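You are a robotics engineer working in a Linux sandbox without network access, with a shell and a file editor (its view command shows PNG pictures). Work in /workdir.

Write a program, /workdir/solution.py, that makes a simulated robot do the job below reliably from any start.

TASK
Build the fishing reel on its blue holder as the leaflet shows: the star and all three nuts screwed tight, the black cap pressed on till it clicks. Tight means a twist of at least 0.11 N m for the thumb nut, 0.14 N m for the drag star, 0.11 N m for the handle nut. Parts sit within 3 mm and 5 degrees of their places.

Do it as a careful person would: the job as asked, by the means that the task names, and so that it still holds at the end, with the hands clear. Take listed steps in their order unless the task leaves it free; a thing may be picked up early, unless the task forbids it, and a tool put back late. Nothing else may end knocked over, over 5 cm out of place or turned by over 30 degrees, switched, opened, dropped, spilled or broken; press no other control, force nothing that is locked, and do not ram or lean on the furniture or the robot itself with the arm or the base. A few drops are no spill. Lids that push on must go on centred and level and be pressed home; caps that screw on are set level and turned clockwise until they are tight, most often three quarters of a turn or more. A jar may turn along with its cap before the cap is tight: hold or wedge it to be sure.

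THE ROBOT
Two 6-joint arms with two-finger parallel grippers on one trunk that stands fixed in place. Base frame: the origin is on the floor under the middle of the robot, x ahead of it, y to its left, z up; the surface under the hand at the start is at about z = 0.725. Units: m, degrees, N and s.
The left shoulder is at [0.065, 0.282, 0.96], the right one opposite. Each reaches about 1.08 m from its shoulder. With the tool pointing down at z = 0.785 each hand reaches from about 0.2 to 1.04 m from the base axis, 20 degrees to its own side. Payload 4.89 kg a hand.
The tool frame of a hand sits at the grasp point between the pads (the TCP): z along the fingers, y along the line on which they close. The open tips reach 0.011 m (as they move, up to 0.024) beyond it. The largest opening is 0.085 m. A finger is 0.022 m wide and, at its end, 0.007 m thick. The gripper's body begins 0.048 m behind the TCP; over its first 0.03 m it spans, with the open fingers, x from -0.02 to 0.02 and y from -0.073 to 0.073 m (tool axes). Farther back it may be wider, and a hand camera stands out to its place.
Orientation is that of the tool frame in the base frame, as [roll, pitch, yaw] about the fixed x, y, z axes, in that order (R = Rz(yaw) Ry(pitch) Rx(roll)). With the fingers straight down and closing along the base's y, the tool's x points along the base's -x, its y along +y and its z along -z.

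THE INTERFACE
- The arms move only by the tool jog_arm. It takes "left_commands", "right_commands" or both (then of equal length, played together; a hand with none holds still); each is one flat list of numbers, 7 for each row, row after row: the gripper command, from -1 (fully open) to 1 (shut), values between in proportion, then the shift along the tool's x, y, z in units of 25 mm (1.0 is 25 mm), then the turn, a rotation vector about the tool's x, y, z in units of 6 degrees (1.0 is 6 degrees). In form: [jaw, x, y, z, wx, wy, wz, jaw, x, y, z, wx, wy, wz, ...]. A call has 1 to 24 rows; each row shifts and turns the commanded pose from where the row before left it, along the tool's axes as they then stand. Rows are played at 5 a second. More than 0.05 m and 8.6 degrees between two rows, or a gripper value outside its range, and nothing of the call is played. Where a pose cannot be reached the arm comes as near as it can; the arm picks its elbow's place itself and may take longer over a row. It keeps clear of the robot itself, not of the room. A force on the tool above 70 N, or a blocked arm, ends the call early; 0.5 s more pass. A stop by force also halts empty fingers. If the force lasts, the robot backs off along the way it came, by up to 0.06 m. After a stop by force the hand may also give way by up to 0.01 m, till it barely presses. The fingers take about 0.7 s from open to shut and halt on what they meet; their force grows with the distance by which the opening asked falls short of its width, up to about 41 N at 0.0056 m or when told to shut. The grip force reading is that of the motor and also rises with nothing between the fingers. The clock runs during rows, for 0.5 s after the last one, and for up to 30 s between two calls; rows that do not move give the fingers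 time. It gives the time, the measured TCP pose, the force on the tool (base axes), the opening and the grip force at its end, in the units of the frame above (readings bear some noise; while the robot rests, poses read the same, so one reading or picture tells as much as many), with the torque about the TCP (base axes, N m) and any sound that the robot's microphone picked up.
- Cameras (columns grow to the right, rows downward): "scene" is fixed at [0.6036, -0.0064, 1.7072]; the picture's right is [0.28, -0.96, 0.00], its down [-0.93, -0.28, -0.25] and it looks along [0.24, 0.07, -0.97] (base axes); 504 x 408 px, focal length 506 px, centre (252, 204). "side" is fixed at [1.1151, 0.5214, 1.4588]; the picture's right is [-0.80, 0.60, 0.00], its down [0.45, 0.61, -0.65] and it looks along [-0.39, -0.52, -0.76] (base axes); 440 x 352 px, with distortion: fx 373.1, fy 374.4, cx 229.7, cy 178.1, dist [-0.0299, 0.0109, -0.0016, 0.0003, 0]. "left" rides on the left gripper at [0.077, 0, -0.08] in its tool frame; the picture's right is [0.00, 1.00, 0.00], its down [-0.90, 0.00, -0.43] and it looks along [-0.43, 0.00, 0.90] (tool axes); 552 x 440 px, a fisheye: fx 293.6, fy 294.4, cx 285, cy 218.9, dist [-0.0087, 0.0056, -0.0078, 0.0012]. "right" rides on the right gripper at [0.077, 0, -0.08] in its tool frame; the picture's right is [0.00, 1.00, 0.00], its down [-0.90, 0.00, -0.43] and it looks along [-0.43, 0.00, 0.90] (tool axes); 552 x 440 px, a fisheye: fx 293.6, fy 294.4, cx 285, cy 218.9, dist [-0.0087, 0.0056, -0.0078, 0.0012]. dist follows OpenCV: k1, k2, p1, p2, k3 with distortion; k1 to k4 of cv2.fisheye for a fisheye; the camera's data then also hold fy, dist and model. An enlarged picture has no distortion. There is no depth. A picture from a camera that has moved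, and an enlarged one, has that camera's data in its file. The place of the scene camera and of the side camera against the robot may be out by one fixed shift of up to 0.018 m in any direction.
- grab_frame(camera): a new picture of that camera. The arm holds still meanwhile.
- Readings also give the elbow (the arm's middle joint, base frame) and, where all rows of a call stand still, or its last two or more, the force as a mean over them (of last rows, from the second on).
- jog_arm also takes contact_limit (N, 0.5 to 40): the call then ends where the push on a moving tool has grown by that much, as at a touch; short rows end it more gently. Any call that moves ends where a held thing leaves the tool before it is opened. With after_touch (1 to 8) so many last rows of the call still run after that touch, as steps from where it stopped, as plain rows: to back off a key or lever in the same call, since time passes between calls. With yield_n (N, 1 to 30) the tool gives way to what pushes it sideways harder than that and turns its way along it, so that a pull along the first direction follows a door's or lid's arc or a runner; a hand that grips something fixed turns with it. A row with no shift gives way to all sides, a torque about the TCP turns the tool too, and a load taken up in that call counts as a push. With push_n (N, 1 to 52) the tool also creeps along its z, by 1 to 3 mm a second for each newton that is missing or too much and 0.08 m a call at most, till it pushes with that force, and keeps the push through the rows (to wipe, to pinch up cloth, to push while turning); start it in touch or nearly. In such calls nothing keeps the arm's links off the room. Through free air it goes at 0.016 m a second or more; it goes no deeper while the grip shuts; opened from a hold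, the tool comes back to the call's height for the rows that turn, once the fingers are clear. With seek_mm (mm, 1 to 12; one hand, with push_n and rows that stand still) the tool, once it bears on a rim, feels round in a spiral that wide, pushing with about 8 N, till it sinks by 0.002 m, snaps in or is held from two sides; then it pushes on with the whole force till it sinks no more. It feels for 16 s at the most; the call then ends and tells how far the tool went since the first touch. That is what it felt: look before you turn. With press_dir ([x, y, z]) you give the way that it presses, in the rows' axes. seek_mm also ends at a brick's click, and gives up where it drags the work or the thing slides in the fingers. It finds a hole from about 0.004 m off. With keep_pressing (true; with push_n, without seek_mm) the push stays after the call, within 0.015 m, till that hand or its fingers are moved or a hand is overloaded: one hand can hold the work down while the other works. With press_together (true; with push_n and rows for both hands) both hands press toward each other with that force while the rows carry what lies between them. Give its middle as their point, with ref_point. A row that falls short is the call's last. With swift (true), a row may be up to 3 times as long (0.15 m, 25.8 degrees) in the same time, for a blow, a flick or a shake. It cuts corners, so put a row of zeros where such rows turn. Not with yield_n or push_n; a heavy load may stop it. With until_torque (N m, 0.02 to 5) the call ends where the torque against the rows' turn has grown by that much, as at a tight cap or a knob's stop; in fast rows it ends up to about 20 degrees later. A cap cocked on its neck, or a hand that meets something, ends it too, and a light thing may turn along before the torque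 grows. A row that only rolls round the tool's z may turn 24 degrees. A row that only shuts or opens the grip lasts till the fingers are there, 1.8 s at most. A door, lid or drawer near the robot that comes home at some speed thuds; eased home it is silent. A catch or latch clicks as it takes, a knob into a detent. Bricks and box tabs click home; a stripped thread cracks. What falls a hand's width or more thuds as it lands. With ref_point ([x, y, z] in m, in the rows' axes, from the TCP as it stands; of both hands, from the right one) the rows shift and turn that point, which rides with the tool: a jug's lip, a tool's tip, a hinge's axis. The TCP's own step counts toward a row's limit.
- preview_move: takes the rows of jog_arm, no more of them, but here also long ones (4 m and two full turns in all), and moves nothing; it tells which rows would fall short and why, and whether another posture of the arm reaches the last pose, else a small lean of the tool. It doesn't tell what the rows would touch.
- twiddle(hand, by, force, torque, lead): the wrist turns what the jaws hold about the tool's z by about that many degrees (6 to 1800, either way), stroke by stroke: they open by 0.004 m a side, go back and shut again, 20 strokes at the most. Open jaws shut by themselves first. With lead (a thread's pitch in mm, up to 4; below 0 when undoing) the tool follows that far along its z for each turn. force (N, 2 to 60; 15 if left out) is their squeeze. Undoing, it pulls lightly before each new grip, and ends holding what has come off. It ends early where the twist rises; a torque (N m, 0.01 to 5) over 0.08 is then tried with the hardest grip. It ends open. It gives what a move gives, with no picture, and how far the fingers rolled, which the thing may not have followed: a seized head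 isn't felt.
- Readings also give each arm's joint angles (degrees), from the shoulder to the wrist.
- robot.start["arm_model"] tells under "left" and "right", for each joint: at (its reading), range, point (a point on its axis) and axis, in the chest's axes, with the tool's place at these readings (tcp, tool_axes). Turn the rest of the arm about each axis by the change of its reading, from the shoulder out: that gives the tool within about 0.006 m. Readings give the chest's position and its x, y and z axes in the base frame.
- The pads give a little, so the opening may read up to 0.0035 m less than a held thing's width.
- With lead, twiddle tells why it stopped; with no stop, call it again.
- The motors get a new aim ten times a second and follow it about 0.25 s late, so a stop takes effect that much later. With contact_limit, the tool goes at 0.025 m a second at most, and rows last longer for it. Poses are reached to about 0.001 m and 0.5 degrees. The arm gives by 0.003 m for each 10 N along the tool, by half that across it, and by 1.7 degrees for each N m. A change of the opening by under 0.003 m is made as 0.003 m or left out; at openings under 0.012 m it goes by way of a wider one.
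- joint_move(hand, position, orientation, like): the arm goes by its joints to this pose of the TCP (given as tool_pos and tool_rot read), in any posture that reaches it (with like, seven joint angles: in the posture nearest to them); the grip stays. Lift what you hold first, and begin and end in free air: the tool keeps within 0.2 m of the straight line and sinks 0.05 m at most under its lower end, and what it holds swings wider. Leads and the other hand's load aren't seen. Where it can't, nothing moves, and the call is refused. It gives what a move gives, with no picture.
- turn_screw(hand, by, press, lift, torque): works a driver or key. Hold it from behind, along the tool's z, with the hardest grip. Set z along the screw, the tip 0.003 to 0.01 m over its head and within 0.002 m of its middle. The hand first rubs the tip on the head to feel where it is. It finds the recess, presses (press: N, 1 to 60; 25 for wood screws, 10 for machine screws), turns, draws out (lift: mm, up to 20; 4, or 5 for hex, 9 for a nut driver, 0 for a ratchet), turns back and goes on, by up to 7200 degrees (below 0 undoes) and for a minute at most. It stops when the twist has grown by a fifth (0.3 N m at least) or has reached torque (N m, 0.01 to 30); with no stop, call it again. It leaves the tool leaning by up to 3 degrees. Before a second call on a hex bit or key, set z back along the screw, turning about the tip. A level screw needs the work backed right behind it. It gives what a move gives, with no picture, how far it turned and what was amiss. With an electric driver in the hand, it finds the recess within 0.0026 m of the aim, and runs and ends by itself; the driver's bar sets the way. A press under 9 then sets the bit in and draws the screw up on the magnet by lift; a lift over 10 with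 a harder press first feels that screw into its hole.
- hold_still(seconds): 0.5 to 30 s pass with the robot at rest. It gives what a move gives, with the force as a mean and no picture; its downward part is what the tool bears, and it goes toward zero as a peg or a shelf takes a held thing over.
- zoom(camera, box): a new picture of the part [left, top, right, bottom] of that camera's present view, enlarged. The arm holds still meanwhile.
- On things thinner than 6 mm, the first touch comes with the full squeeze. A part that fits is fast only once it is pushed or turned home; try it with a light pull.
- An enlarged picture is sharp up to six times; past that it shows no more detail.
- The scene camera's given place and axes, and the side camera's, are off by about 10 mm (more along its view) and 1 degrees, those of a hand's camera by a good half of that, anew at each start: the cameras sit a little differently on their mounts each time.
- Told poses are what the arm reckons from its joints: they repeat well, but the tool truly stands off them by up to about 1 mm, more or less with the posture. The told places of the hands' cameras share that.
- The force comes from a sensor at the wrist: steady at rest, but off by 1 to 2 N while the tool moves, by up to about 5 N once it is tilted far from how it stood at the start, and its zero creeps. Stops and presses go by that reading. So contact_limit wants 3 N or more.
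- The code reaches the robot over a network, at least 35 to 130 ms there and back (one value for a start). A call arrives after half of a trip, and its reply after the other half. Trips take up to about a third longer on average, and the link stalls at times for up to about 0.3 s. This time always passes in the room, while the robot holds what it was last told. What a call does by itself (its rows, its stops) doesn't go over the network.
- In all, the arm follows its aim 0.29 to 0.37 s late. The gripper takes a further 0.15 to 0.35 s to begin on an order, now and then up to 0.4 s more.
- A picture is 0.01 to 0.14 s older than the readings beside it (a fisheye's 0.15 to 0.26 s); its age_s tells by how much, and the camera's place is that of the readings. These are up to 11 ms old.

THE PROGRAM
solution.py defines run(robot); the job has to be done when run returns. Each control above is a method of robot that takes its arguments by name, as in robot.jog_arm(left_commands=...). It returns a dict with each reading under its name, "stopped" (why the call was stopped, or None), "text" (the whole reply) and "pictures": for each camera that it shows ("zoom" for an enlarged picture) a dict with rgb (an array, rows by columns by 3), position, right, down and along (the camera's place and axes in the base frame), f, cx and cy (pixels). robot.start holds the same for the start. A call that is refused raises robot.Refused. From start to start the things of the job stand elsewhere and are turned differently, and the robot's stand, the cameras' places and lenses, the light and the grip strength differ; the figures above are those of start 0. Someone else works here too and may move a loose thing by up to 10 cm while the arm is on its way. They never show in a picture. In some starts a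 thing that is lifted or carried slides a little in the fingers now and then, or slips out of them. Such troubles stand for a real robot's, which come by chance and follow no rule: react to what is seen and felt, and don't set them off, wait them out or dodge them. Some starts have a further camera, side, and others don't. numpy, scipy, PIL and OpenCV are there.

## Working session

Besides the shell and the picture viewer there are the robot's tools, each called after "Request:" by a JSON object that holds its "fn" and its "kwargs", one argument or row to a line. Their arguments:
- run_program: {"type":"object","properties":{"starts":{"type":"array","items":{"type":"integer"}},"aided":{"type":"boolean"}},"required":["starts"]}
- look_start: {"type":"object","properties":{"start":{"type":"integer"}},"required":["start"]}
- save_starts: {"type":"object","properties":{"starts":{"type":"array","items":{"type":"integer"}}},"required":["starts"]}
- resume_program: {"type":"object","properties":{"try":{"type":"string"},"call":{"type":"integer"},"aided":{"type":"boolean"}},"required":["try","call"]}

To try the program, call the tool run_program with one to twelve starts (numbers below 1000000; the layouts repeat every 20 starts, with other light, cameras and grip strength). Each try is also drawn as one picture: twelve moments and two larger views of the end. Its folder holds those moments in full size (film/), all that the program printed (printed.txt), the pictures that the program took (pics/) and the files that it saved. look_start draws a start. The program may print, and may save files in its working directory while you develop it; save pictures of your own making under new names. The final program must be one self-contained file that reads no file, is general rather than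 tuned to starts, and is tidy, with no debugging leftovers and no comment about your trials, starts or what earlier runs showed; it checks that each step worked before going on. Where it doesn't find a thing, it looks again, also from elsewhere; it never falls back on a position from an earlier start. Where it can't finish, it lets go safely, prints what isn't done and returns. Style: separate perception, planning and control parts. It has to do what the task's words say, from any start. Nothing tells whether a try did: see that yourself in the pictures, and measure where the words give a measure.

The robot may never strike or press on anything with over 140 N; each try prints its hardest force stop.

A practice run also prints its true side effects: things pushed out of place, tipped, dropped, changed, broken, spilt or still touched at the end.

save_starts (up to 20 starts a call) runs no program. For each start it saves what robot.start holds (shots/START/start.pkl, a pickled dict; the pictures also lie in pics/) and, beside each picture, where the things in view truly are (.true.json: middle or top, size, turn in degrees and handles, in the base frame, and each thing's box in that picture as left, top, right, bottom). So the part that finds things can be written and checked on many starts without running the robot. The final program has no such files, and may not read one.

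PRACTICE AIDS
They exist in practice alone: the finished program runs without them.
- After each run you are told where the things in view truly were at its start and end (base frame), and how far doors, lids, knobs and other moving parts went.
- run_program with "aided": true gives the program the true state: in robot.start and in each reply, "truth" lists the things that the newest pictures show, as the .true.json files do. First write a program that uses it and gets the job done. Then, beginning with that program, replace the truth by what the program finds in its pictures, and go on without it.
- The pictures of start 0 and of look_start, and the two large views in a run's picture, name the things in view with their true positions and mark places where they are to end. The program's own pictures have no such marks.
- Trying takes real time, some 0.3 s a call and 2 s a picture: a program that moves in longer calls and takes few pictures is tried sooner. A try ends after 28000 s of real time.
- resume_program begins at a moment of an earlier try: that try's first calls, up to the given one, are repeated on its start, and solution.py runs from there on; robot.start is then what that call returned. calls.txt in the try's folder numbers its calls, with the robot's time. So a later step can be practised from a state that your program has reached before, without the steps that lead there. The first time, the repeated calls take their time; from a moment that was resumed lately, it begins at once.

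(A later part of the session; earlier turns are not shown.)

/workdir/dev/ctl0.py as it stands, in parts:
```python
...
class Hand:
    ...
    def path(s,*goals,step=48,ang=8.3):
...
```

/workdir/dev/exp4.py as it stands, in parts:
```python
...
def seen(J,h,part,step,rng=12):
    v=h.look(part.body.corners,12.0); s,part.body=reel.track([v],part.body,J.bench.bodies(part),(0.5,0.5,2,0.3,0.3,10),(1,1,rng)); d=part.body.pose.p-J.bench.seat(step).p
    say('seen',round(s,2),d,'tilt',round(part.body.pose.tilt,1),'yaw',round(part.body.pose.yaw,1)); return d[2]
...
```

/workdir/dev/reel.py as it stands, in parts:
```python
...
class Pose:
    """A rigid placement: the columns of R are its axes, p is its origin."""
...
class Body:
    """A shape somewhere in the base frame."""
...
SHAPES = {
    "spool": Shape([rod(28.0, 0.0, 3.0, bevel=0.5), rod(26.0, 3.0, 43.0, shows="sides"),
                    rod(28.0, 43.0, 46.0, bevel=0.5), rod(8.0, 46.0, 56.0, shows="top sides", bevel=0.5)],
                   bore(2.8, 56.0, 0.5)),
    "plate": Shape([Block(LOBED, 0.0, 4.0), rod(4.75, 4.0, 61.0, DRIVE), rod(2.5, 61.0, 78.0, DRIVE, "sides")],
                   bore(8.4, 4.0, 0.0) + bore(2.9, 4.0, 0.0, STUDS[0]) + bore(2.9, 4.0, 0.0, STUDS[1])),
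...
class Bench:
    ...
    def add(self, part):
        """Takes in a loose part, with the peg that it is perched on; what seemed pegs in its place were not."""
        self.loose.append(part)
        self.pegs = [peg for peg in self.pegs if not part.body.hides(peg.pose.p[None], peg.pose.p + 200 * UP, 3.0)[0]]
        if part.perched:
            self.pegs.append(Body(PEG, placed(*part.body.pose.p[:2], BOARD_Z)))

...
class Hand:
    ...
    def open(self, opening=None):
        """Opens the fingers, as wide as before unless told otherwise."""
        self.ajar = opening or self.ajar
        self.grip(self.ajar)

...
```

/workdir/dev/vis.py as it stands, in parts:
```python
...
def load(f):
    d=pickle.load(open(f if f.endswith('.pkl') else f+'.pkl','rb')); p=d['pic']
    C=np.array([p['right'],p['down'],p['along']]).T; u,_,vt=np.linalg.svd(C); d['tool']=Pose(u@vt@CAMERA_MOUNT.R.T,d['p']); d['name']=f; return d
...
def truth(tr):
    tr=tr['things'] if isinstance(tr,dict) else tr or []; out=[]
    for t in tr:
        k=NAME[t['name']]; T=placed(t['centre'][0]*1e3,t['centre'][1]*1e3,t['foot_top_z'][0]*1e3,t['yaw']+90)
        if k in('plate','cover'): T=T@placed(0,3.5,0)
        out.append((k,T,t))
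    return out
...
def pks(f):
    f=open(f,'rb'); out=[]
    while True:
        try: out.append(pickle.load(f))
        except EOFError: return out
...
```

View /workdir/tmp/m.png

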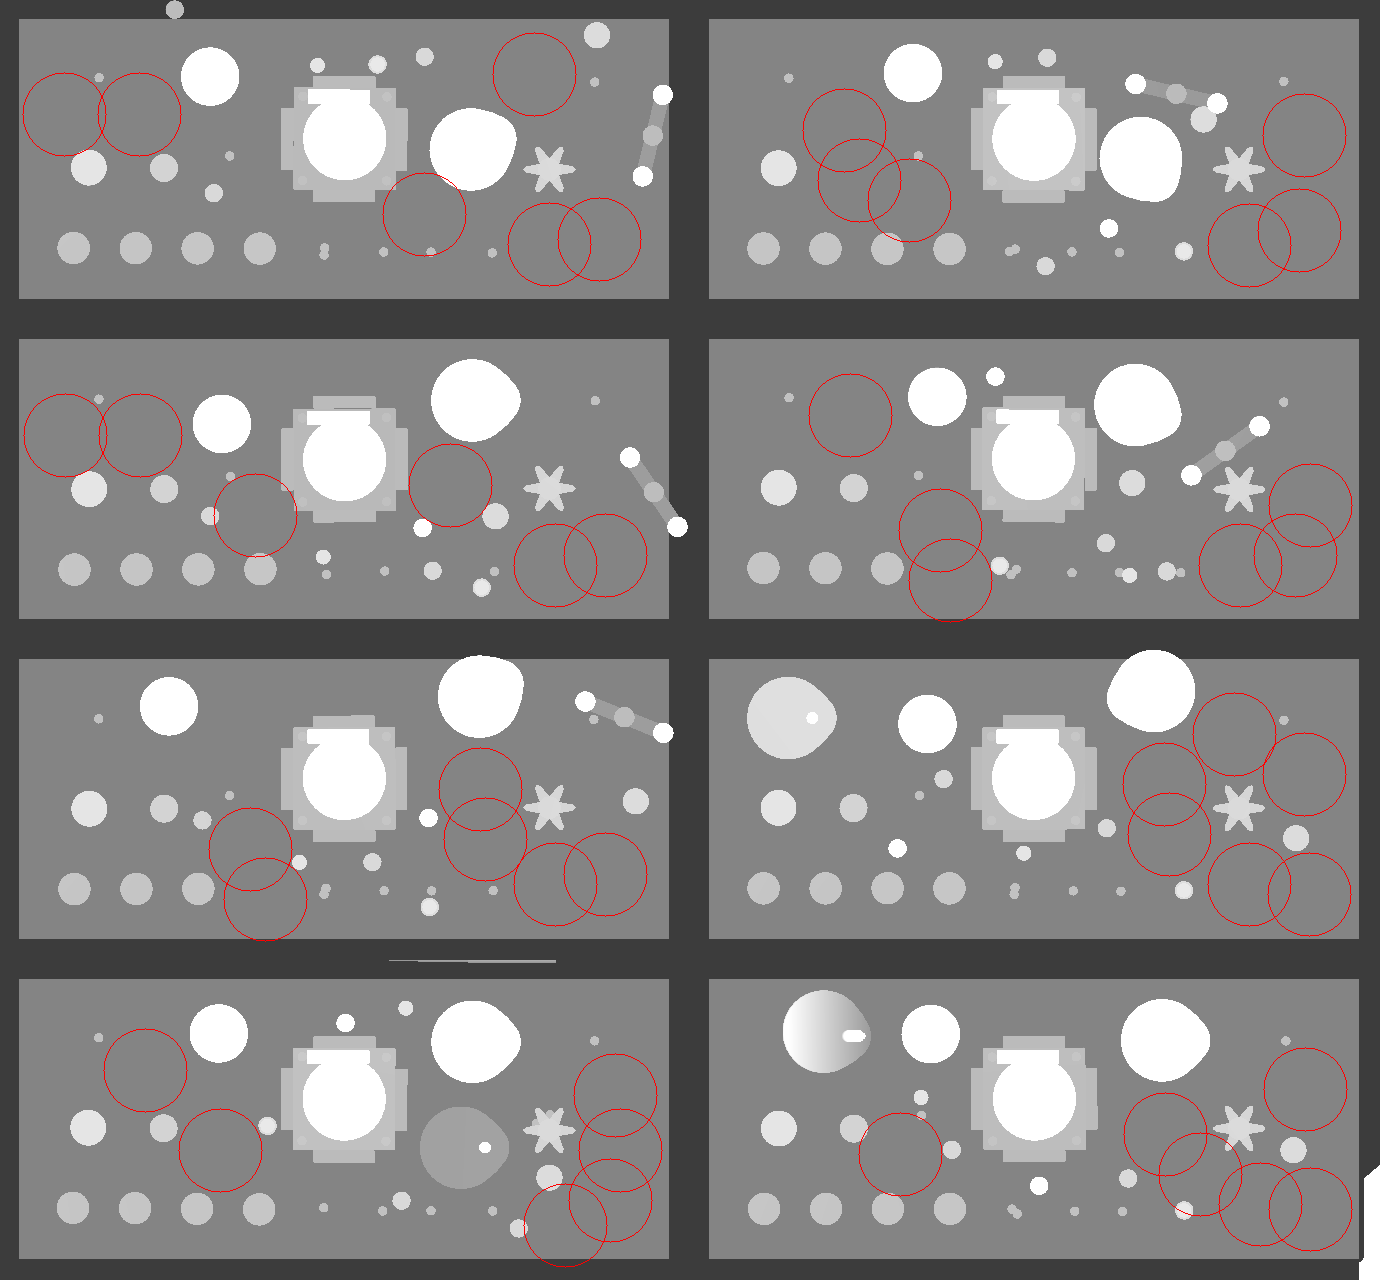

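```bash
cd /workdir/dev; cat > t_a28.py <<'E'
from vis import *
import collections
def cases(run='028'):
    out=[]
    for d in sorted(glob.glob(f'/workdir/runs/{run}_start*')):
        if not os.path.exists(d+'/anyhow.pk'): continue
        for kind,ns,foot,span,s,R,p,oth in pks(d+'/anyhow.pk'):
            tr=pickle.load(open(f'{d}/v/{ns[-1]:04d}.pk','rb'))['truth']; b=Body(SHAPES[kind],Pose(R,p))
            T=[t for k,_,t in truth(tr) if k==kind]; t=min(T,key=lambda t:np.linalg.norm(np.array(t['centre'])*1e3-b.middle),default=None)
            c=np.array(t['centre'])*1e3 if t else np.zeros(3)
            out.append(dict(d=d,kind=kind,ns=ns,foot=foot,span=span,s=s,b=b,oth=oth,c=c,t=t,err=np.linalg.norm(c-b.middle),near=np.linalg.norm((c-foot)[:2])))
    return out
if __name__=='__main__':
    C=cases(); seen=set(); G=collections.defaultdict(list)
    for c in C:
        key=(c['d'],c['kind'],tuple(np.round(c['b'].middle/6)),round(c['s']*20))
        if key in seen: continue
        seen.add(key); G[c['kind'],'true' if c['err']<3 else 'off' if c['err']<25 else 'missed' if c['near']<c['span']+15 else 'false'].append(f"{c['s']:.2f}"[1:]+f"/{c['b'].pose.tilt:.0f}")
    for k in sorted(G): print(k,' '.join(sorted(G[k])))
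E
python3 t_a28.py
```

```text
('cap', 'true') .68/0
('cover', 'true') .65/90 .71/7 .72/0 .74/170 .76/0 .76/180 .78/0 .78/0 .80/6 .81/0 .82/90 .83/0 .84/50
('crank', 'false') .21/90 .26/112 .28/98 .29/76 .30/108 .30/72 .33/73 .34/101 .35/73 .36/108 .36/73 .42/120 .42/69 .43/120 .43/121 .43/68 .45/107 .45/121 .48/120 .50/108
('crank', 'off') .29/90 .37/110
('crank', 'true') .40/90 .46/90 .46/90 .47/90 .48/90 .54/90 .54/94 .55/90 .64/0 .65/0 .69/0 .71/152 .71/8 .72/0 .72/9 .73/152
('plate', 'false') .25/0 .29/0 .39/108 .40/108 .40/108 .40/109 .40/109 .41/123 .42/111 .42/72 .44/62 .45/62 .45/72 .50/109 .50/71 .53/106 .70/76
('plate', 'off') .36/103 .37/100 .40/101 .40/102 .42/104 .45/104 .46/92 .53/92
('plate', 'true') .63/97 .66/129 .72/120 .72/129 .74/130 .76/14 .76/92 .78/11 .78/120 .79/14 .80/0 .80/103 .80/120 .80/36 .83/0 .83/0 .89/9
('ratchet', 'false') .00/70 .19/90 .23/69 .24/69 .25/69 .25/73 .25/74 .31/61 .36/83 .36/88 .37/88 .38/83 .40/88 .40/92 .42/67 .42/89 .44/67
('ratchet', 'missed') .42/89 .43/91 .44/90
('sleeve', 'false') .32/90 .33/104 .37/21 .38/72 .55/42
('sleeve', 'missed') .29/0
('sleeve', 'off') .38/90
('sleeve', 'true') .74/0 .80/1
('spool', 'true') .65/0 .65/90 .67/90 .68/0 .70/0 .71/0 .71/0 .72/0 .72/0 .73/0 .73/0 .75/0
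('star', 'true') .69/1 .70/0 .72/1 .73/0 .74/0 .76/7
('steel washer', 'false') .21/90 .22/90 .22/90 .23/90 .23/90 .23/90 .23/90 .25/90 .25/90 .27/89 .27/90 .28/33 .28/33 .28/72 .28/90 .29/91 .32/89 .32/89 .32/91 .33/59 .33/62 .33/89 .35/34 .36/91 .37/58 .38/58 .38/61 .40/62 .41/58 .41/89 .42/59 .43/60 .46/100 .48/80 .49/75 .49/89 .53/76 .53/76 .53/93 .57/87 .59/13 .61/87 .66/85 .66/93 .72/84
('thumb nut', 'off') .33/90
('thumb nut', 'true') .73/0 .77/0
```

```bash
cd /workdir/runs; for s in 211 219 214; do echo "== $s"; grep -v "searched\|forget\|anyhow\|SLID" 028_start$s/printed.txt | cut -c1-110 | sed 's/^\[\([0-9]*\) t[0-9]* [0-9]*s\]/\1/' | grep -v "nothing is between\|DROP" | awk '!/set_down.*lean ([0-9]+)>\1 tilt/' | head -48; done; cat ../src/30_fit.py | sed -n 1,180p
```

```text
== 211
110 TRUE spool [([828.0, 50.0, 765.0], 0)]
140 set_down spool left lean 1>1 tilt 0>0 at [828.  50. 737.]
151 RESULT ok spool 133
198 TRUE plate [([653.0, -37.0, 758.0], 97)]
219 set_down plate right lean 25>56 tilt 97>16 at [ 727. -174.  748.]
259 set_down plate right lean 0>0 tilt 0>0 at [ 729. -172.  736.]
270 RESULT ok plate 206
319 TRUE crank [([806.0, -238.0, 746.0], 90)]
340 set_down crank right lean 36>39 tilt 90>15 at [827. 142. 739.]
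382 set_down crank left lean 9>9 tilt 9>9 at [830. 143. 742.]
393 RESULT ok crank 210
444 TRUE star [([785.0, -166.0, 744.0], 6)]
472 set_down star right lean 7>7 tilt 7>7 at [ 784. -166.  738.]
483 RESULT ok star 112
532 TRUE cover [([815.0, -105.0, 782.0], 50)]
559 set_down cover right lean 50>1 tilt 50>0 at [ 687. -258.  737.]
598 set_down cover right lean 0>0 tilt 0>0 at [ 687. -258.  736.]
609 RESULT ok cover 221
658 TRUE spool [([989.0, 167.0, 752.0], 90)]
687 set_down spool left lean 30>2 tilt 90>90 at [840.  34. 765.]
719 set_down spool left lean 48>42 tilt 90>0 at [850.  60. 737.]
759 set_down spool left lean 0>0 tilt 0>0 at [850.  60. 737.]
770 RESULT ok spool 241
820 TRUE plate [([748.0, -142.0, 783.0], 9)]
855 set_down plate right lean 9>9 tilt 9>9 at [ 751. -142.  742.]
866 RESULT ok plate 153
916 TRUE crank [([755.0, 94.0, 746.0], 90)]
943 set_down crank right lean 31>51 tilt 94>15 at [ 786. -310.  742.]
982 set_down crank right lean 0>0 tilt 0>0 at [ 787. -310.  736.]
993 RESULT ok crank 223
997 END rss 376
                                                                                                              
== 219
108 TRUE cover [([953.0, -137.0, 745.0], 180)]
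129 set_down cover right lean 42>48 tilt 180>90 at [ 706. -212.  777.]
161 set_down cover right lean 54>36 tilt 90>0 at [ 691. -213.  737.]
201 set_down cover right lean 0>0 tilt 0>0 at [ 692. -214.  736.]
212 RESULT ok cover 301
261 TRUE spool [([849.0, 144.0, 765.0], 0)]
289 set_down spool left lean 0>0 tilt 0>0 at [849. 145. 736.]
300 RESULT ok spool 116
347 TRUE plate [([728.0, 148.0, 748.0], 130)]
368 set_down plate left lean 64>50 tilt 130>16 at [823. -77. 748.]
411 set_down plate right lean 0>0 tilt 0>0 at [826. -79. 736.]
422 RESULT ok plate 219
469 TRUE crank [([808.0, -194.0, 746.0], 90)]
491 set_down crank left lean 18>18 tilt 90>90 at [821. 229. 746.]
523 set_down crank left lean 48>42 tilt 91>0 at [830. 240. 737.]
561 set_down crank left lean 8>8 tilt 8>8 at [831. 241. 742.]
572 RESULT ok crank 271
621 TRUE star [([769.0, -102.0, 743.0], 5)]
648 set_down star right lean 5>5 tilt 5>5 at [ 769. -101.  737.]
659 RESULT ok star 103
707 TRUE cover [([751.0, -44.0, 761.0], 6)]
761 set_down cover left lean 6>6 tilt 6>6 at [755. -41. 741.]
772 RESULT ok cover 212
818 TRUE spool [([845.0, 143.0, 765.0], 0)]
876 set_down spool left lean 0>0 tilt 0>0 at [845. 143. 737.]
887 RESULT ok spool 188
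891 END rss 388
                                                                                                              
== 214
103 TRUE spool [([954.0, 154.0, 765.0], 0)]
132 set_down spool left lean 9>9 tilt 0>0 at [954. 153. 736.]
143 RESULT ok spool 120
184 TRUE plate [([956.0, 250.0, 784.0], 11)]
211 set_down plate left lean 7>7 tilt 11>11 at [956. 261. 745.]
222 RESULT ok plate 115
269 TRUE crank [([930.0, -88.0, 767.0], 151)]
275 Step 1, crank: the crank cannot be taken as it lies
294 TRUE crank [([930.0, -88.0, 767.0], 151)]
301 Step 1, crank: the crank cannot be taken as it lies
320 TRUE crank [([930.0, -88.0, 767.0], 151)]
327 Step 1, crank: the crank cannot be taken as it lies
346 TRUE crank [([930.0, -88.0, 767.0], 151)]
352 Step 1, crank: the crank cannot be taken as it lies
371 TRUE crank [([930.0, -88.0, 767.0], 151)]
377 Step 1, crank: the crank cannot be taken as it lies
396 TRUE crank [([930.0, -88.0, 767.0], 151)]
403 Step 1, crank: the crank cannot be taken as it lies
422 TRUE crank [([930.0, -88.0, 767.0], 151)]
428 Step 1, crank: the crank cannot be taken as it lies
447 TRUE crank [([930.0, -88.0, 767.0], 151)]
454 Step 1, crank: the crank cannot be taken as it lies
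455 RESULT FAIL crank the crank cannot be taken as it lies [([930.0, -88.0, 767.0], 151)]
505 TRUE star [([877.0, -48.0, 742.0], 0)]
534 set_down star left lean 12>12 tilt 0>0 at [877. -48. 736.]
545 RESULT ok star 113
561 set_down cover right lean 18>18 tilt 0>0 at [ 793. -158.  737.]
620 TRUE cover [([783.0, -15.0, 759.0], 170)]
659 set_down cover right lean 57>42 tilt 170>90 at [ 805. -174.  777.]
690 set_down cover right lean 54>36 tilt 90>0 at [ 793. -159.  737.]
732 set_down cover left lean 12>12 tilt 0>0 at [ 793. -160.  736.]
743 RESULT ok cover 373
788 TRUE spool [([949.0, 142.0, 765.0], 0)]
817 set_down spool left lean 9>9 tilt 0>0 at [949. 142. 736.]
828 RESULT ok spool 109
832 END rss 331
                                                                                                              


# ----------------------------------------------------------------------------
# Perception
# ----------------------------------------------------------------------------

FAINT_EDGE = 3.0     # grey levels per pixel at which an edge counts half


def sample(image, points):
    points = np.asarray(points, np.float32)
    flat = points.reshape(len(points), -1, 2)
    values = cv2.remap(image, flat[..., 0], flat[..., 1], cv2.INTER_LINEAR)
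    return values.reshape(points.shape[:-1] + image.shape[2:])


class View:
    """A picture without distortion, the camera that took it, and what of the hand is in the way."""

    def __init__(self, rgb, f, centre, camera, hand=(), valid=None):
        self.rgb, self.f, self.centre, self.camera, self.hand = rgb, f, np.array(centre, float), camera, list(hand)
        self.valid = np.ones(rgb.shape[:2], np.uint8) if valid is None else valid
        self.valid = cv2.erode(self.valid, np.ones((7, 7)), borderValue=0)
        self.grains = {}

    @cached_property
    def gradients(self):
        smooth = cv2.GaussianBlur(self.rgb.astype(np.float32), (0, 0), 0.8)
        return [cv2.Sobel(smooth, -1, dx, 1 - dx, scale=1 / 8) * self.valid[..., None] for dx in (1, 0)]

    def grain(self, blur):
        """The direction of the edge near each pixel as a vector of twice its angle, 1 long if it is clear."""
        blur = round(blur)
        if blur not in self.grains:
            gx, gy = self.gradients
            xx, yy, xy = (gx * gx).mean(2), (gy * gy).mean(2), (gx * gy).mean(2)
            grain = np.dstack([xx - yy, 2 * xy]) / (xx + yy + (1.5 * FAINT_EDGE) ** 2)[..., None]
            self.grains[blur] = cv2.GaussianBlur(grain, (0, 0), blur) * np.hypot(1, blur / 2) if blur else grain
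        return self.grains[blur]

    def project(self, points):
        local = self.camera.inverse()(points)
        return self.centre + self.f * local[..., :2] / np.maximum(local[..., 2:], 1.0)

    def scale(self, point):
        """Pixels per millimetre at a point."""
        return self.f / max((point - self.camera.p) @ self.camera.R[:, 2], 1.0)

    def on_level(self, pixels, z):
        """Where the rays through pixels meet a level plane."""
        rays = at_height((np.atleast_2d(pixels) - self.centre) / self.f, 1.0) @ self.camera.R.T
        return self.camera.p + rays * ((z - self.camera.p[2]) / rays[:, 2:])

    def laid_on(self, other):
        """This picture as another camera in the same place has it, and the pixels that it fills there."""
        mine, theirs = (np.array([(v.f, 0, v.centre[0]), (0, v.f, v.centre[1]), (0, 0, 1)]) @ v.camera.R.T
                        for v in (self, other))
        rgb, valid = (cv2.warpPerspective(image, theirs @ np.linalg.inv(mine), other.valid.shape[::-1])
                      for image in (self.rgb, self.valid * 255))
        return rgb, valid == 255

    def shows(self, points, others=()):
        """Which points are in the picture and not hidden."""
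        seen = sample(self.valid, self.project(points)) > 0
        for bodies, grown in ((others, -0.3), (self.hand, 0.6)):
            for body in bodies:
                if seen.any():
                    seen[seen] = ~body.hides(points[seen], self.camera.p, grown)
        return seen


class Contour:
    """The edges of a body that one view should show."""

    def __init__(self, view, body, others):
        points, directions = body.shape.edges(body.pose.inverse()(view.camera.p))
        seen = view.shows(body.pose(points), [body, *others])
        self.view, self.points = view, points[seen]
        self.share = seen.mean()
        self.scale = view.scale(body.middle)
        world = body.pose(self.points)
        self.pixels = view.project(world)
        tangents = unit(view.project(world + 0.1 * directions[seen] @ body.pose.R.T) - self.pixels)
        self.normals = np.c_[-tangents[:, 1], tangents[:, 0]]

    def find_edges(self, reach):
        """Offsets (mm) and strengths of the picture's edges on a line across each point."""
        steps = np.arange(-reach * self.scale - 1, reach * self.scale + 1, 0.5)
        n = self.normals[:, None]
        lines = self.pixels[:, None] + steps[:, None] * n
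        gx, gy = (sum(sample(g, lines + k * n[..., ::-1] * (1, -1)) for k in (-1.5, 0, 1.5)) / 3
                  for g in self.view.gradients)
        across, lengthwise = gx * n[..., :1] + gy * n[..., 1:], gx * n[..., 1:] - gy * n[..., :1]
        g = np.sqrt(np.maximum((across ** 2 - lengthwise ** 2).mean(2), 0))
        before, here, after = g[:, :-2], g[:, 1:-1], g[:, 2:]
        peak = (here > before) & (here >= after)
        fraction = np.where(peak, (after - before) / np.maximum(2 * (2 * here - before - after), 1e-6), 0)
        offsets = (steps[1:-1] + 0.5 * fraction) / self.scale
        return offsets, peak * here ** 2 / (here ** 2 + FAINT_EDGE ** 2)

    def slopes(self, body):
        """How each point moves across its edge (mm) as the body shifts (mm) and turns about its middle (degrees)."""
        world = body.pose(self.points)
        moved = [self.view.project(world + 0.1 * axis) - self.pixels for axis in np.eye(3)]
        shift = np.stack([np.sum(m * self.normals, 1) for m in moved], 1) / (0.1 * self.scale)
        return np.c_[shift, np.radians(np.cross(world - body.middle, shift))]


def contours(views, body, others):
    found = [Contour(view, body, others) for view in views]
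    return [c for c in found if len(c.points) >= 12]


def nudged(body, by):
    """The body shifted by by[:3] and turned by the rotation vector by[3:] about its middle."""
    R = Rotation.from_rotvec(by[3:], degrees=True).as_matrix()
    return body.at(Pose(R @ body.pose.R, R @ (body.pose.p - body.middle) + body.middle + by[:3]))


def grid(*spans, step=1.0):
    axes = [np.arange(-(s // step), s // step + 1) * step for s in spans]
    return np.stack(np.meshgrid(*axes, indexing="ij"), -1).reshape(-1, len(spans))


def search(views, body, others, spans, step=1.0, lenient=False):
    """Shifts a body by up to `spans` along x, y and z, to where its edges lie best on those of the pictures.

    A lenient search holds nothing against an edge that the picture's edges cross.
    """
    shifts = grid(*spans, step=step)
    total, weight = np.zeros(len(shifts)), 1e-9
    for c in contours(views, body, others):
        view, pick = c.view, slice(None, None, 1 + len(c.points) // 110)
        local = np.float32(view.camera.inverse()(body.pose(c.points[pick])))
        nx, ny = np.float32(c.normals[pick].T)
        grain = view.grain(0.35 * step * c.scale)
        for first in range(0, len(shifts), 8000):
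            moved = local + np.float32(shifts[first:first + 8000] @ view.camera.R)[:, None]
            found = sample(grain, view.centre + view.f * moved[..., :2] / moved[..., 2:])
            agreement = found[..., 0] * (nx * nx - ny * ny) + found[..., 1] * (2 * nx * ny)
            if lenient:
                agreement = np.sqrt(np.clip(agreement, 0, 1))
            total[first:first + 8000] += c.share * agreement.mean(1)
        weight += c.share
    best = np.argmax(total)
    return total[best] / weight, body.at(body.pose.shifted(shifts[best]))


def refine(views, body, others, doubt, expected=None, slack=0.9):
    """Fits a body's pose to the edges near it.

    `doubt` holds how far each of the six freedoms may be from `expected`.  Returns the
    share of the body's edges that the pictures confirm, and the fitted body.
    """
    expected, stiffness = expected or body, 1 / np.square(doubt)
    support = 0.0
    for blur in (slack, slack / 2, 0.22):
        found = contours(views, body, others)
        if not found:
            return 0.0, body
        terms = [(c, c.slopes(body), *c.find_edges(3 * blur + 0.3)) for c in found]
        astray = np.r_[body.middle - expected.middle,
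                       Rotation.from_matrix(body.pose.R @ expected.pose.R.T).as_rotvec(degrees=True)]
        by = np.zeros(6)
        for _ in range(6):
            normal, pull, matches = np.diag(stiffness), -stiffness * astray, []
            for c, slopes, offsets, strengths in terms:
                misses = offsets - (slopes @ by)[:, None]
                weights = strengths * np.exp(-0.5 * misses ** 2 / (blur ** 2 + (0.5 / c.scale) ** 2))
                matches.append(np.max(strengths * np.exp(-0.5 * misses ** 2 / (0.3 ** 2 + (0.7 / c.scale) ** 2)), 1))
                weights *= strengths ** 4
                weights *= 40 * min(c.scale, 5) / np.sqrt(60 * len(slopes)) / (weights.sum(1, keepdims=True) + 0.1)
                normal += slopes.T @ (slopes * weights.sum(1)[:, None])
                pull += slopes.T @ (weights * offsets).sum(1)
            by = np.linalg.solve(normal, pull)
            support = np.concatenate(matches).mean()
        body = nudged(body, by)
    return support, body
```

```bash
cd /workdir; ls; wc -l src/*.py; cat src/45_bench.py
```

```text
__pycache__
dev
pics
runs
shots
solution.py
src
src_bak_ctx10
src_bak_ctx12
src_bak_ctx4
src_bak_ctx5
src_bak_ctx6
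src_bak_ctx9
start0
tmp
    94 src/00_head.py
   209 src/10_solids.py
   100 src/20_shapes.py
   115 src/25_steps.py
   178 src/30_fit.py
    33 src/35_track.py
    75 src/37_anyhow.py
   166 src/40_survey.py
   148 src/45_bench.py
   449 src/50_plan.py
   245 src/60_control.py
   472 src/70_job.py
  2284 total


@dataclass(eq=False)
class Part:
    """A thing of the job; `shunned` holds tool poses in which taking it has failed."""
    kind: str
    body: Body
    shunned: list = field(default_factory=list)

    @property
    def perched(self):
        """Whether it lies as if on one of the board's pegs."""
        return self.kind in PERCHES and self.body.pose.tilt < 3 and 2 < self.body.pose.p[2] - BOARD_Z < 12


class Bench:
    """What is known about the table: the board, the holder, and the loose and the fitted parts."""

    def __init__(self, pose):
        self.board, self.nest = Body(BOARD, pose), Body(NEST, pose)
        self.holder = Part("holder", Body(HOLDER, pose))
        self.loose, self.fitted, self.pegs = [], [], []
        self.backdrop = None
        self.lay_ground(np.zeros(Relief.SIZE, bool))

    def lay_ground(self, clutter):
        """The table with the board, low clutter beside that, and the leaflet leaning back behind it."""
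        corner = Relief.ORIGIN - self.board.pose.p[:2]
        x, y = np.ix_(*(first + np.arange(count) for first, count in zip(corner, Relief.SIZE)))
        (near, right, _), (far, left, _) = BOARD.corners.min(0), BOARD.corners.max(0)
        beside = (y < right) | (y > left)
        leaflet = np.uint8(clutter & (x > far) & (np.abs(y) < left + 30))
        behind = cv2.dilate(leaflet, np.ones((1, 41))).cumsum(0, np.float32)
        heights = TABLE_Z + np.minimum(14 + 1.5 * behind, 260) * (behind > 0)
        heights[clutter & beside & (heights < TABLE_Z + 60)] = TABLE_Z + 60
        heights[(x > near) & (x < far) & ~beside] = BOARD_Z
        self.ground = Relief(heights).with_bodies([self.nest])

    @property
    def reel(self):
        return [self.holder, *self.fitted]

    def bodies(self, without=None):
        return [part.body for part in self.reel + self.loose if part is not without]

    def relief(self, without=None):
        """The heights of all that is known, or of all but one part."""
        return self.ground.with_bodies(self.bodies(without) + self.pegs)

    def missing(self):
        """The kinds of the parts that are neither fitted nor known to lie somewhere."""
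        kinds = [step.kind for step in LEAFLET[len(self.fitted):]]
        for part in self.loose:
            kinds.remove(part.kind)
        return kinds

    def add(self, part):
        """Takes in a loose part, with the peg that it is perched on; what seemed pegs in its place were not."""
        self.loose.append(part)
        self.pegs = [peg for peg in self.pegs if not part.body.hides(peg.pose.p[None], peg.pose.p + 200 * UP, 3.0)[0]]
        if part.perched:
            self.pegs.append(Body(PEG, placed(*part.body.pose.p[:2], BOARD_Z)))

    def survey(self, view):
        """Finds everything around the holder in a view of the whole board."""
        survey = Survey(view, self.board)
        found = survey.find(self.missing(), self.ground, self.bodies() + [self.nest])
        known = self.bodies() + [part.body for part in found]
        self.lay_ground(survey.clutter(known))
        self.pegs = survey.pegs(known + [self.nest])
        for part in found:
            self.add(part)
        bare = view.valid * ~silhouette(view, [part.body for part in self.loose], 2.0)
        self.backdrop = View(view.rgb, view.f, view.centre, view.camera, valid=bare)

    def bears(self, part):
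        """Whether a loose part rests on something: not floating, not sunk, and not on a thin edge."""
        if part.body.shape.height < THIN and part.body.pose.tilt > 60:
            return False
        skin = part.body.pose(part.body.shape.skin)
        sunk = self.ground.under(part.body.corners) - part.body.corners[:, 2]
        return (part.perched or self.relief(part).widened(3).gap(skin) < 5.0) and np.mean(sunk > 4.0) < 0.4

    def forget_strays(self, survey):
        """Keeps only those loose parts that a view shows where they were."""
        for part in list(self.loose):
            others = self.bodies(part)
            support, body = refine([survey.view], part.body, others, (1.0, 1.0, 0.2, 0.3, 0.3, 2.0))
            if support * survey.likeness(body, survey.tint(COLOURS[part.kind]), silhouette(survey.view, others)) < 0.15:
                self.loose.remove(part)

    def unexplained(self, survey):
        """The pixels that are neither of a known thing nor of a large one."""
        return ~survey.large_things() & ~silhouette(survey.view, self.bodies() + [self.nest], 2.0)

    def suspects(self, kind, survey, worth_a_look):
        """Points of the table, the board or the reel on which something of a part's colour lies."""
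        view, tint = survey.view, survey.tint(COLOURS[kind])
        relief, ground = self.relief().without_posts(), self.ground.without_posts()
        alike = [part.body for part in self.fitted + self.loose if COLOURS[part.kind].keys() & COLOURS[kind].keys()]
        for pixel in survey.spots(tint * worth_a_look * ~silhouette(view, alike + view.hand, 1.5), kind, 5):
            ray = np.concatenate([view.on_level(pixel, z) for z in np.arange(BOARD_Z + 170, TABLE_Z, -2.0)])
            x, y, _ = point = ray[np.argmax(ray[:, 2] - relief.under(ray) < 2 + 0.6 * SHAPES[kind].radius)]
            if ground.under(point) <= BOARD_Z:
                yield np.array([x, y, relief.under(point)])

    def around(self, point, without):
        """The bodies that may hide a part near a point, or that it cannot be inside."""
        near = [body for body in self.bodies(without) if np.linalg.norm((body.middle - point)[:2]) < 150]
        return near + [self.nest, self.board.at(self.board.pose.raised(-2.0))]

    def relief_before(self, part):
        """The relief that a part's neighbours and the reel will have by its step."""
        last = max(number for number, step in enumerate(LEAFLET) if step.kind == part.kind)
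        built = [Body(SHAPES[step.kind], self.holder.body.pose @ placed(*step.at, step.seat))
                 for step in LEAFLET[:last]]
        return self.relief(part).with_bodies(built)

    def move_reel(self, holder_pose):
        change = holder_pose @ self.holder.body.pose.inverse()
        for part in self.reel:
            part.body = part.body.at(change @ part.body.pose)

    def base_of(self, step):
        return next((part for part in self.reel if part.kind == step.onto), self.holder)

    def seat(self, step):
        """Where a step's part belongs."""
        base = self.base_of(step)
        level = next((s.seat for s in LEAFLET if s.kind == base.kind), 0.0)
        x, y, _ = base.body.pose((*step.at, step.seat - level))
        return placed(x, y, BOARD_Z + step.seat, base.body.pose.yaw)

    def in_place(self, part, step):
        """Whether a part sits on its shaft, as low as it gets by itself."""
        pose, seat = part.body.pose, self.seat(step)
        astray = wrap(pose.yaw - seat.yaw, 1e-3 if step.twist else PERIODS.get(part.kind, 1e-3))
        return (np.linalg.norm((pose.p - seat.p)[:2]) < 3.5 and -3.5 < pose.p[2] - seat.p[2] < step.proud + 2.5
                and pose.tilt < 5.0 and abs(astray) < 3.5)

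    def measure_reel(self, views, step):
        """Corrects the poses of the holder and of the part that takes a step's; returns the support of the fit."""
        base, doubt = self.base_of(step), (1.5, 1.5, 0.7, 0.1, 0.1, 1.0)
        support, holder = track(views, self.holder.body, self.bodies(self.holder), doubt, (5, 5, 0))
        self.move_reel(holder.pose)
        if base is not self.holder:
            base.body = refine(views, base.body, self.bodies(base), (0.5, 0.5, 0.3, 0.15, 0.15, 0.5))[1]
        return support
```

```bash
cd /workdir; cat src/37_anyhow.py; cat dev/ed.py; cat dev/build.sh
```

```text
@lru_cache(maxsize=None)
def ways_to_lie(kind):
    """The poses in which a part rests on a level top, each at one heading."""
    shape, level = SHAPES[kind], Relief(np.zeros((1, 1)))
    rolls = np.arange(0, PERIODS.get(kind, 1), 45.0)
    tipped = [turn((1, 0, 0), 178.0)] + [turn((1, 0, 0), 88.0) @ turn(UP, roll) for roll in rolls]
    over, *lying = (dropped(Body(shape, Pose(R)), level).pose for R in tipped)
    lowest = min(pose(shape.centre)[2] for pose in lying)
    lying = [pose for pose in lying if pose(shape.centre)[2] < lowest + 0.5]
    return [Pose(), *lying] if kind in REVERSIBLE else [Pose(), *lying, over]


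def at_all_headings(kind, poses):
    """Poses of a part, each turned about the upright in small steps."""
    step = np.clip(220 / SHAPES[kind].radius, 5.0, 15.0)
    return [placed(yaw=yaw) @ pose for pose in poses
            for yaw in np.arange(0, PERIODS.get(kind, 1) if abs(pose.R[2, 2]) > 0.998 else 360, step)]


def all_ways_up(kind):
    """Orientations of a part, so that any other is near to one of them."""
    twists = np.arange(0, PERIODS.get(kind, 1), max(15, PERIODS.get(kind, 1) / 12))
    return [Pose(Rotation.from_euler("ZYZ", (heading, tilt, twist), degrees=True).as_matrix())
            for tilt in range(0, 91 if kind in REVERSIBLE else 181, 18)
            for heading in np.arange(0, 360, 360 / max(1, round(20 * np.sin(np.radians(tilt))))) for twist in twists]


def turned_by(kind, a, b):
    """The angle between two poses of a part, as far as it can be seen."""
    return angle_between(a, b) if kind in PERIODS else (a.inverse() @ b).tilt


def narrow_down(views, kind, bodies, others, spans, step):
    """The few likeliest of many guesses, moved in ever finer steps; those that may not rise stay level."""
    for count, angle in ((20, 9.0), (12, 4.5), (8, 0.0)):
        kept, fits = [], [search(views, body, [], spans, step, lenient=True) for body in bodies]
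        for _, body in sorted(fits, key=lambda fit: -fit[0]):
            if (len(kept) < count and all(turned_by(kind, body.pose, other.pose) > 11 for other in kept)
                    and body.share_inside(others, step) < 0.05):
                kept.append(body)
        bodies = kept + [nudged(body, np.r_[0, 0, 0, sign * angle * axis])
                         for body in kept for axis in (body.pose.R.T if spans[2] else [UP]) for sign in (1, -1)]
        step = max(step / 2, 0.6)
        spans = 2.1 * step * np.sign(spans)
    return kept


def fit_anyhow(views, kind, foot, others, span):
    """Fits a part that lies any way up, within a span around a point of what bears it."""
    shape = SHAPES[kind]
    step = shape.radius / 9 + 0.2

    def guesses(poses, rise):
        bodies = (Body(shape, pose) for pose in poses)
        bodies = (body.at(body.pose.shifted(foot - (*body.middle[:2], body.corners[:, 2].min()))) for body in bodies)
        return narrow_down(views, kind, bodies, others, (span, span, rise), step)

    def judged(body, doubt, bonus=0.0):
        for slack in (0.7 + shape.radius / 15, 0.9):
            support, body = refine(views, body, others, doubt, slack=slack)
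        support *= body.share_inside(others, 1.5) < 0.05
        return (support + bonus - 0.3) * sum(len(c.points) for c in contours(views, body, others)), support, body

    def best(fits):
        return max(fits, key=lambda fit: fit[0], default=(-np.inf, 0.0, Body(shape, placed(*foot))))

    fit = best(judged(body, LEANING) for body in guesses(all_ways_up(kind), 5.1 * step))
    for size in (1.0, 0.5, 1.0):
        moves = size * np.kron(np.diag([min(step, 4.0), 20.0]), fit[2].pose.R.T)
        fit = best([fit] + [judged(nudged(fit[2], by), LEANING) for by in np.r_[moves, -moves]])
    resting = [search(views, body, others, (1.0, 1.0, 1.5), 0.5, lenient=True)[1]
               for body in guesses(at_all_headings(kind, ways_to_lie(kind)), 0.0)]
    return best([fit] + [judged(body, (3, 3, 0.8, 0.4, 0.4, 8), 0.05) for body in resting])[1:]
def sub(f,a,b):
    f='/workdir/src/'+f; s=open(f).read(); assert s.count(a)==1,(f,a[:60],s.count(a)); open(f,'w').write(s.replace(a,b))
def between(f,a,z,b):
    f='/workdir/src/'+f; s=open(f).read(); assert s.count(a)==1,(f,a[:60],s.count(a)); i=s.index(a); j=s.index(z,i+1) if z else len(s); open(f,'w').write(s[:i]+b+s[j:])
cd /workdir; cat src/[0-9]*.py > dev/reel.py
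```

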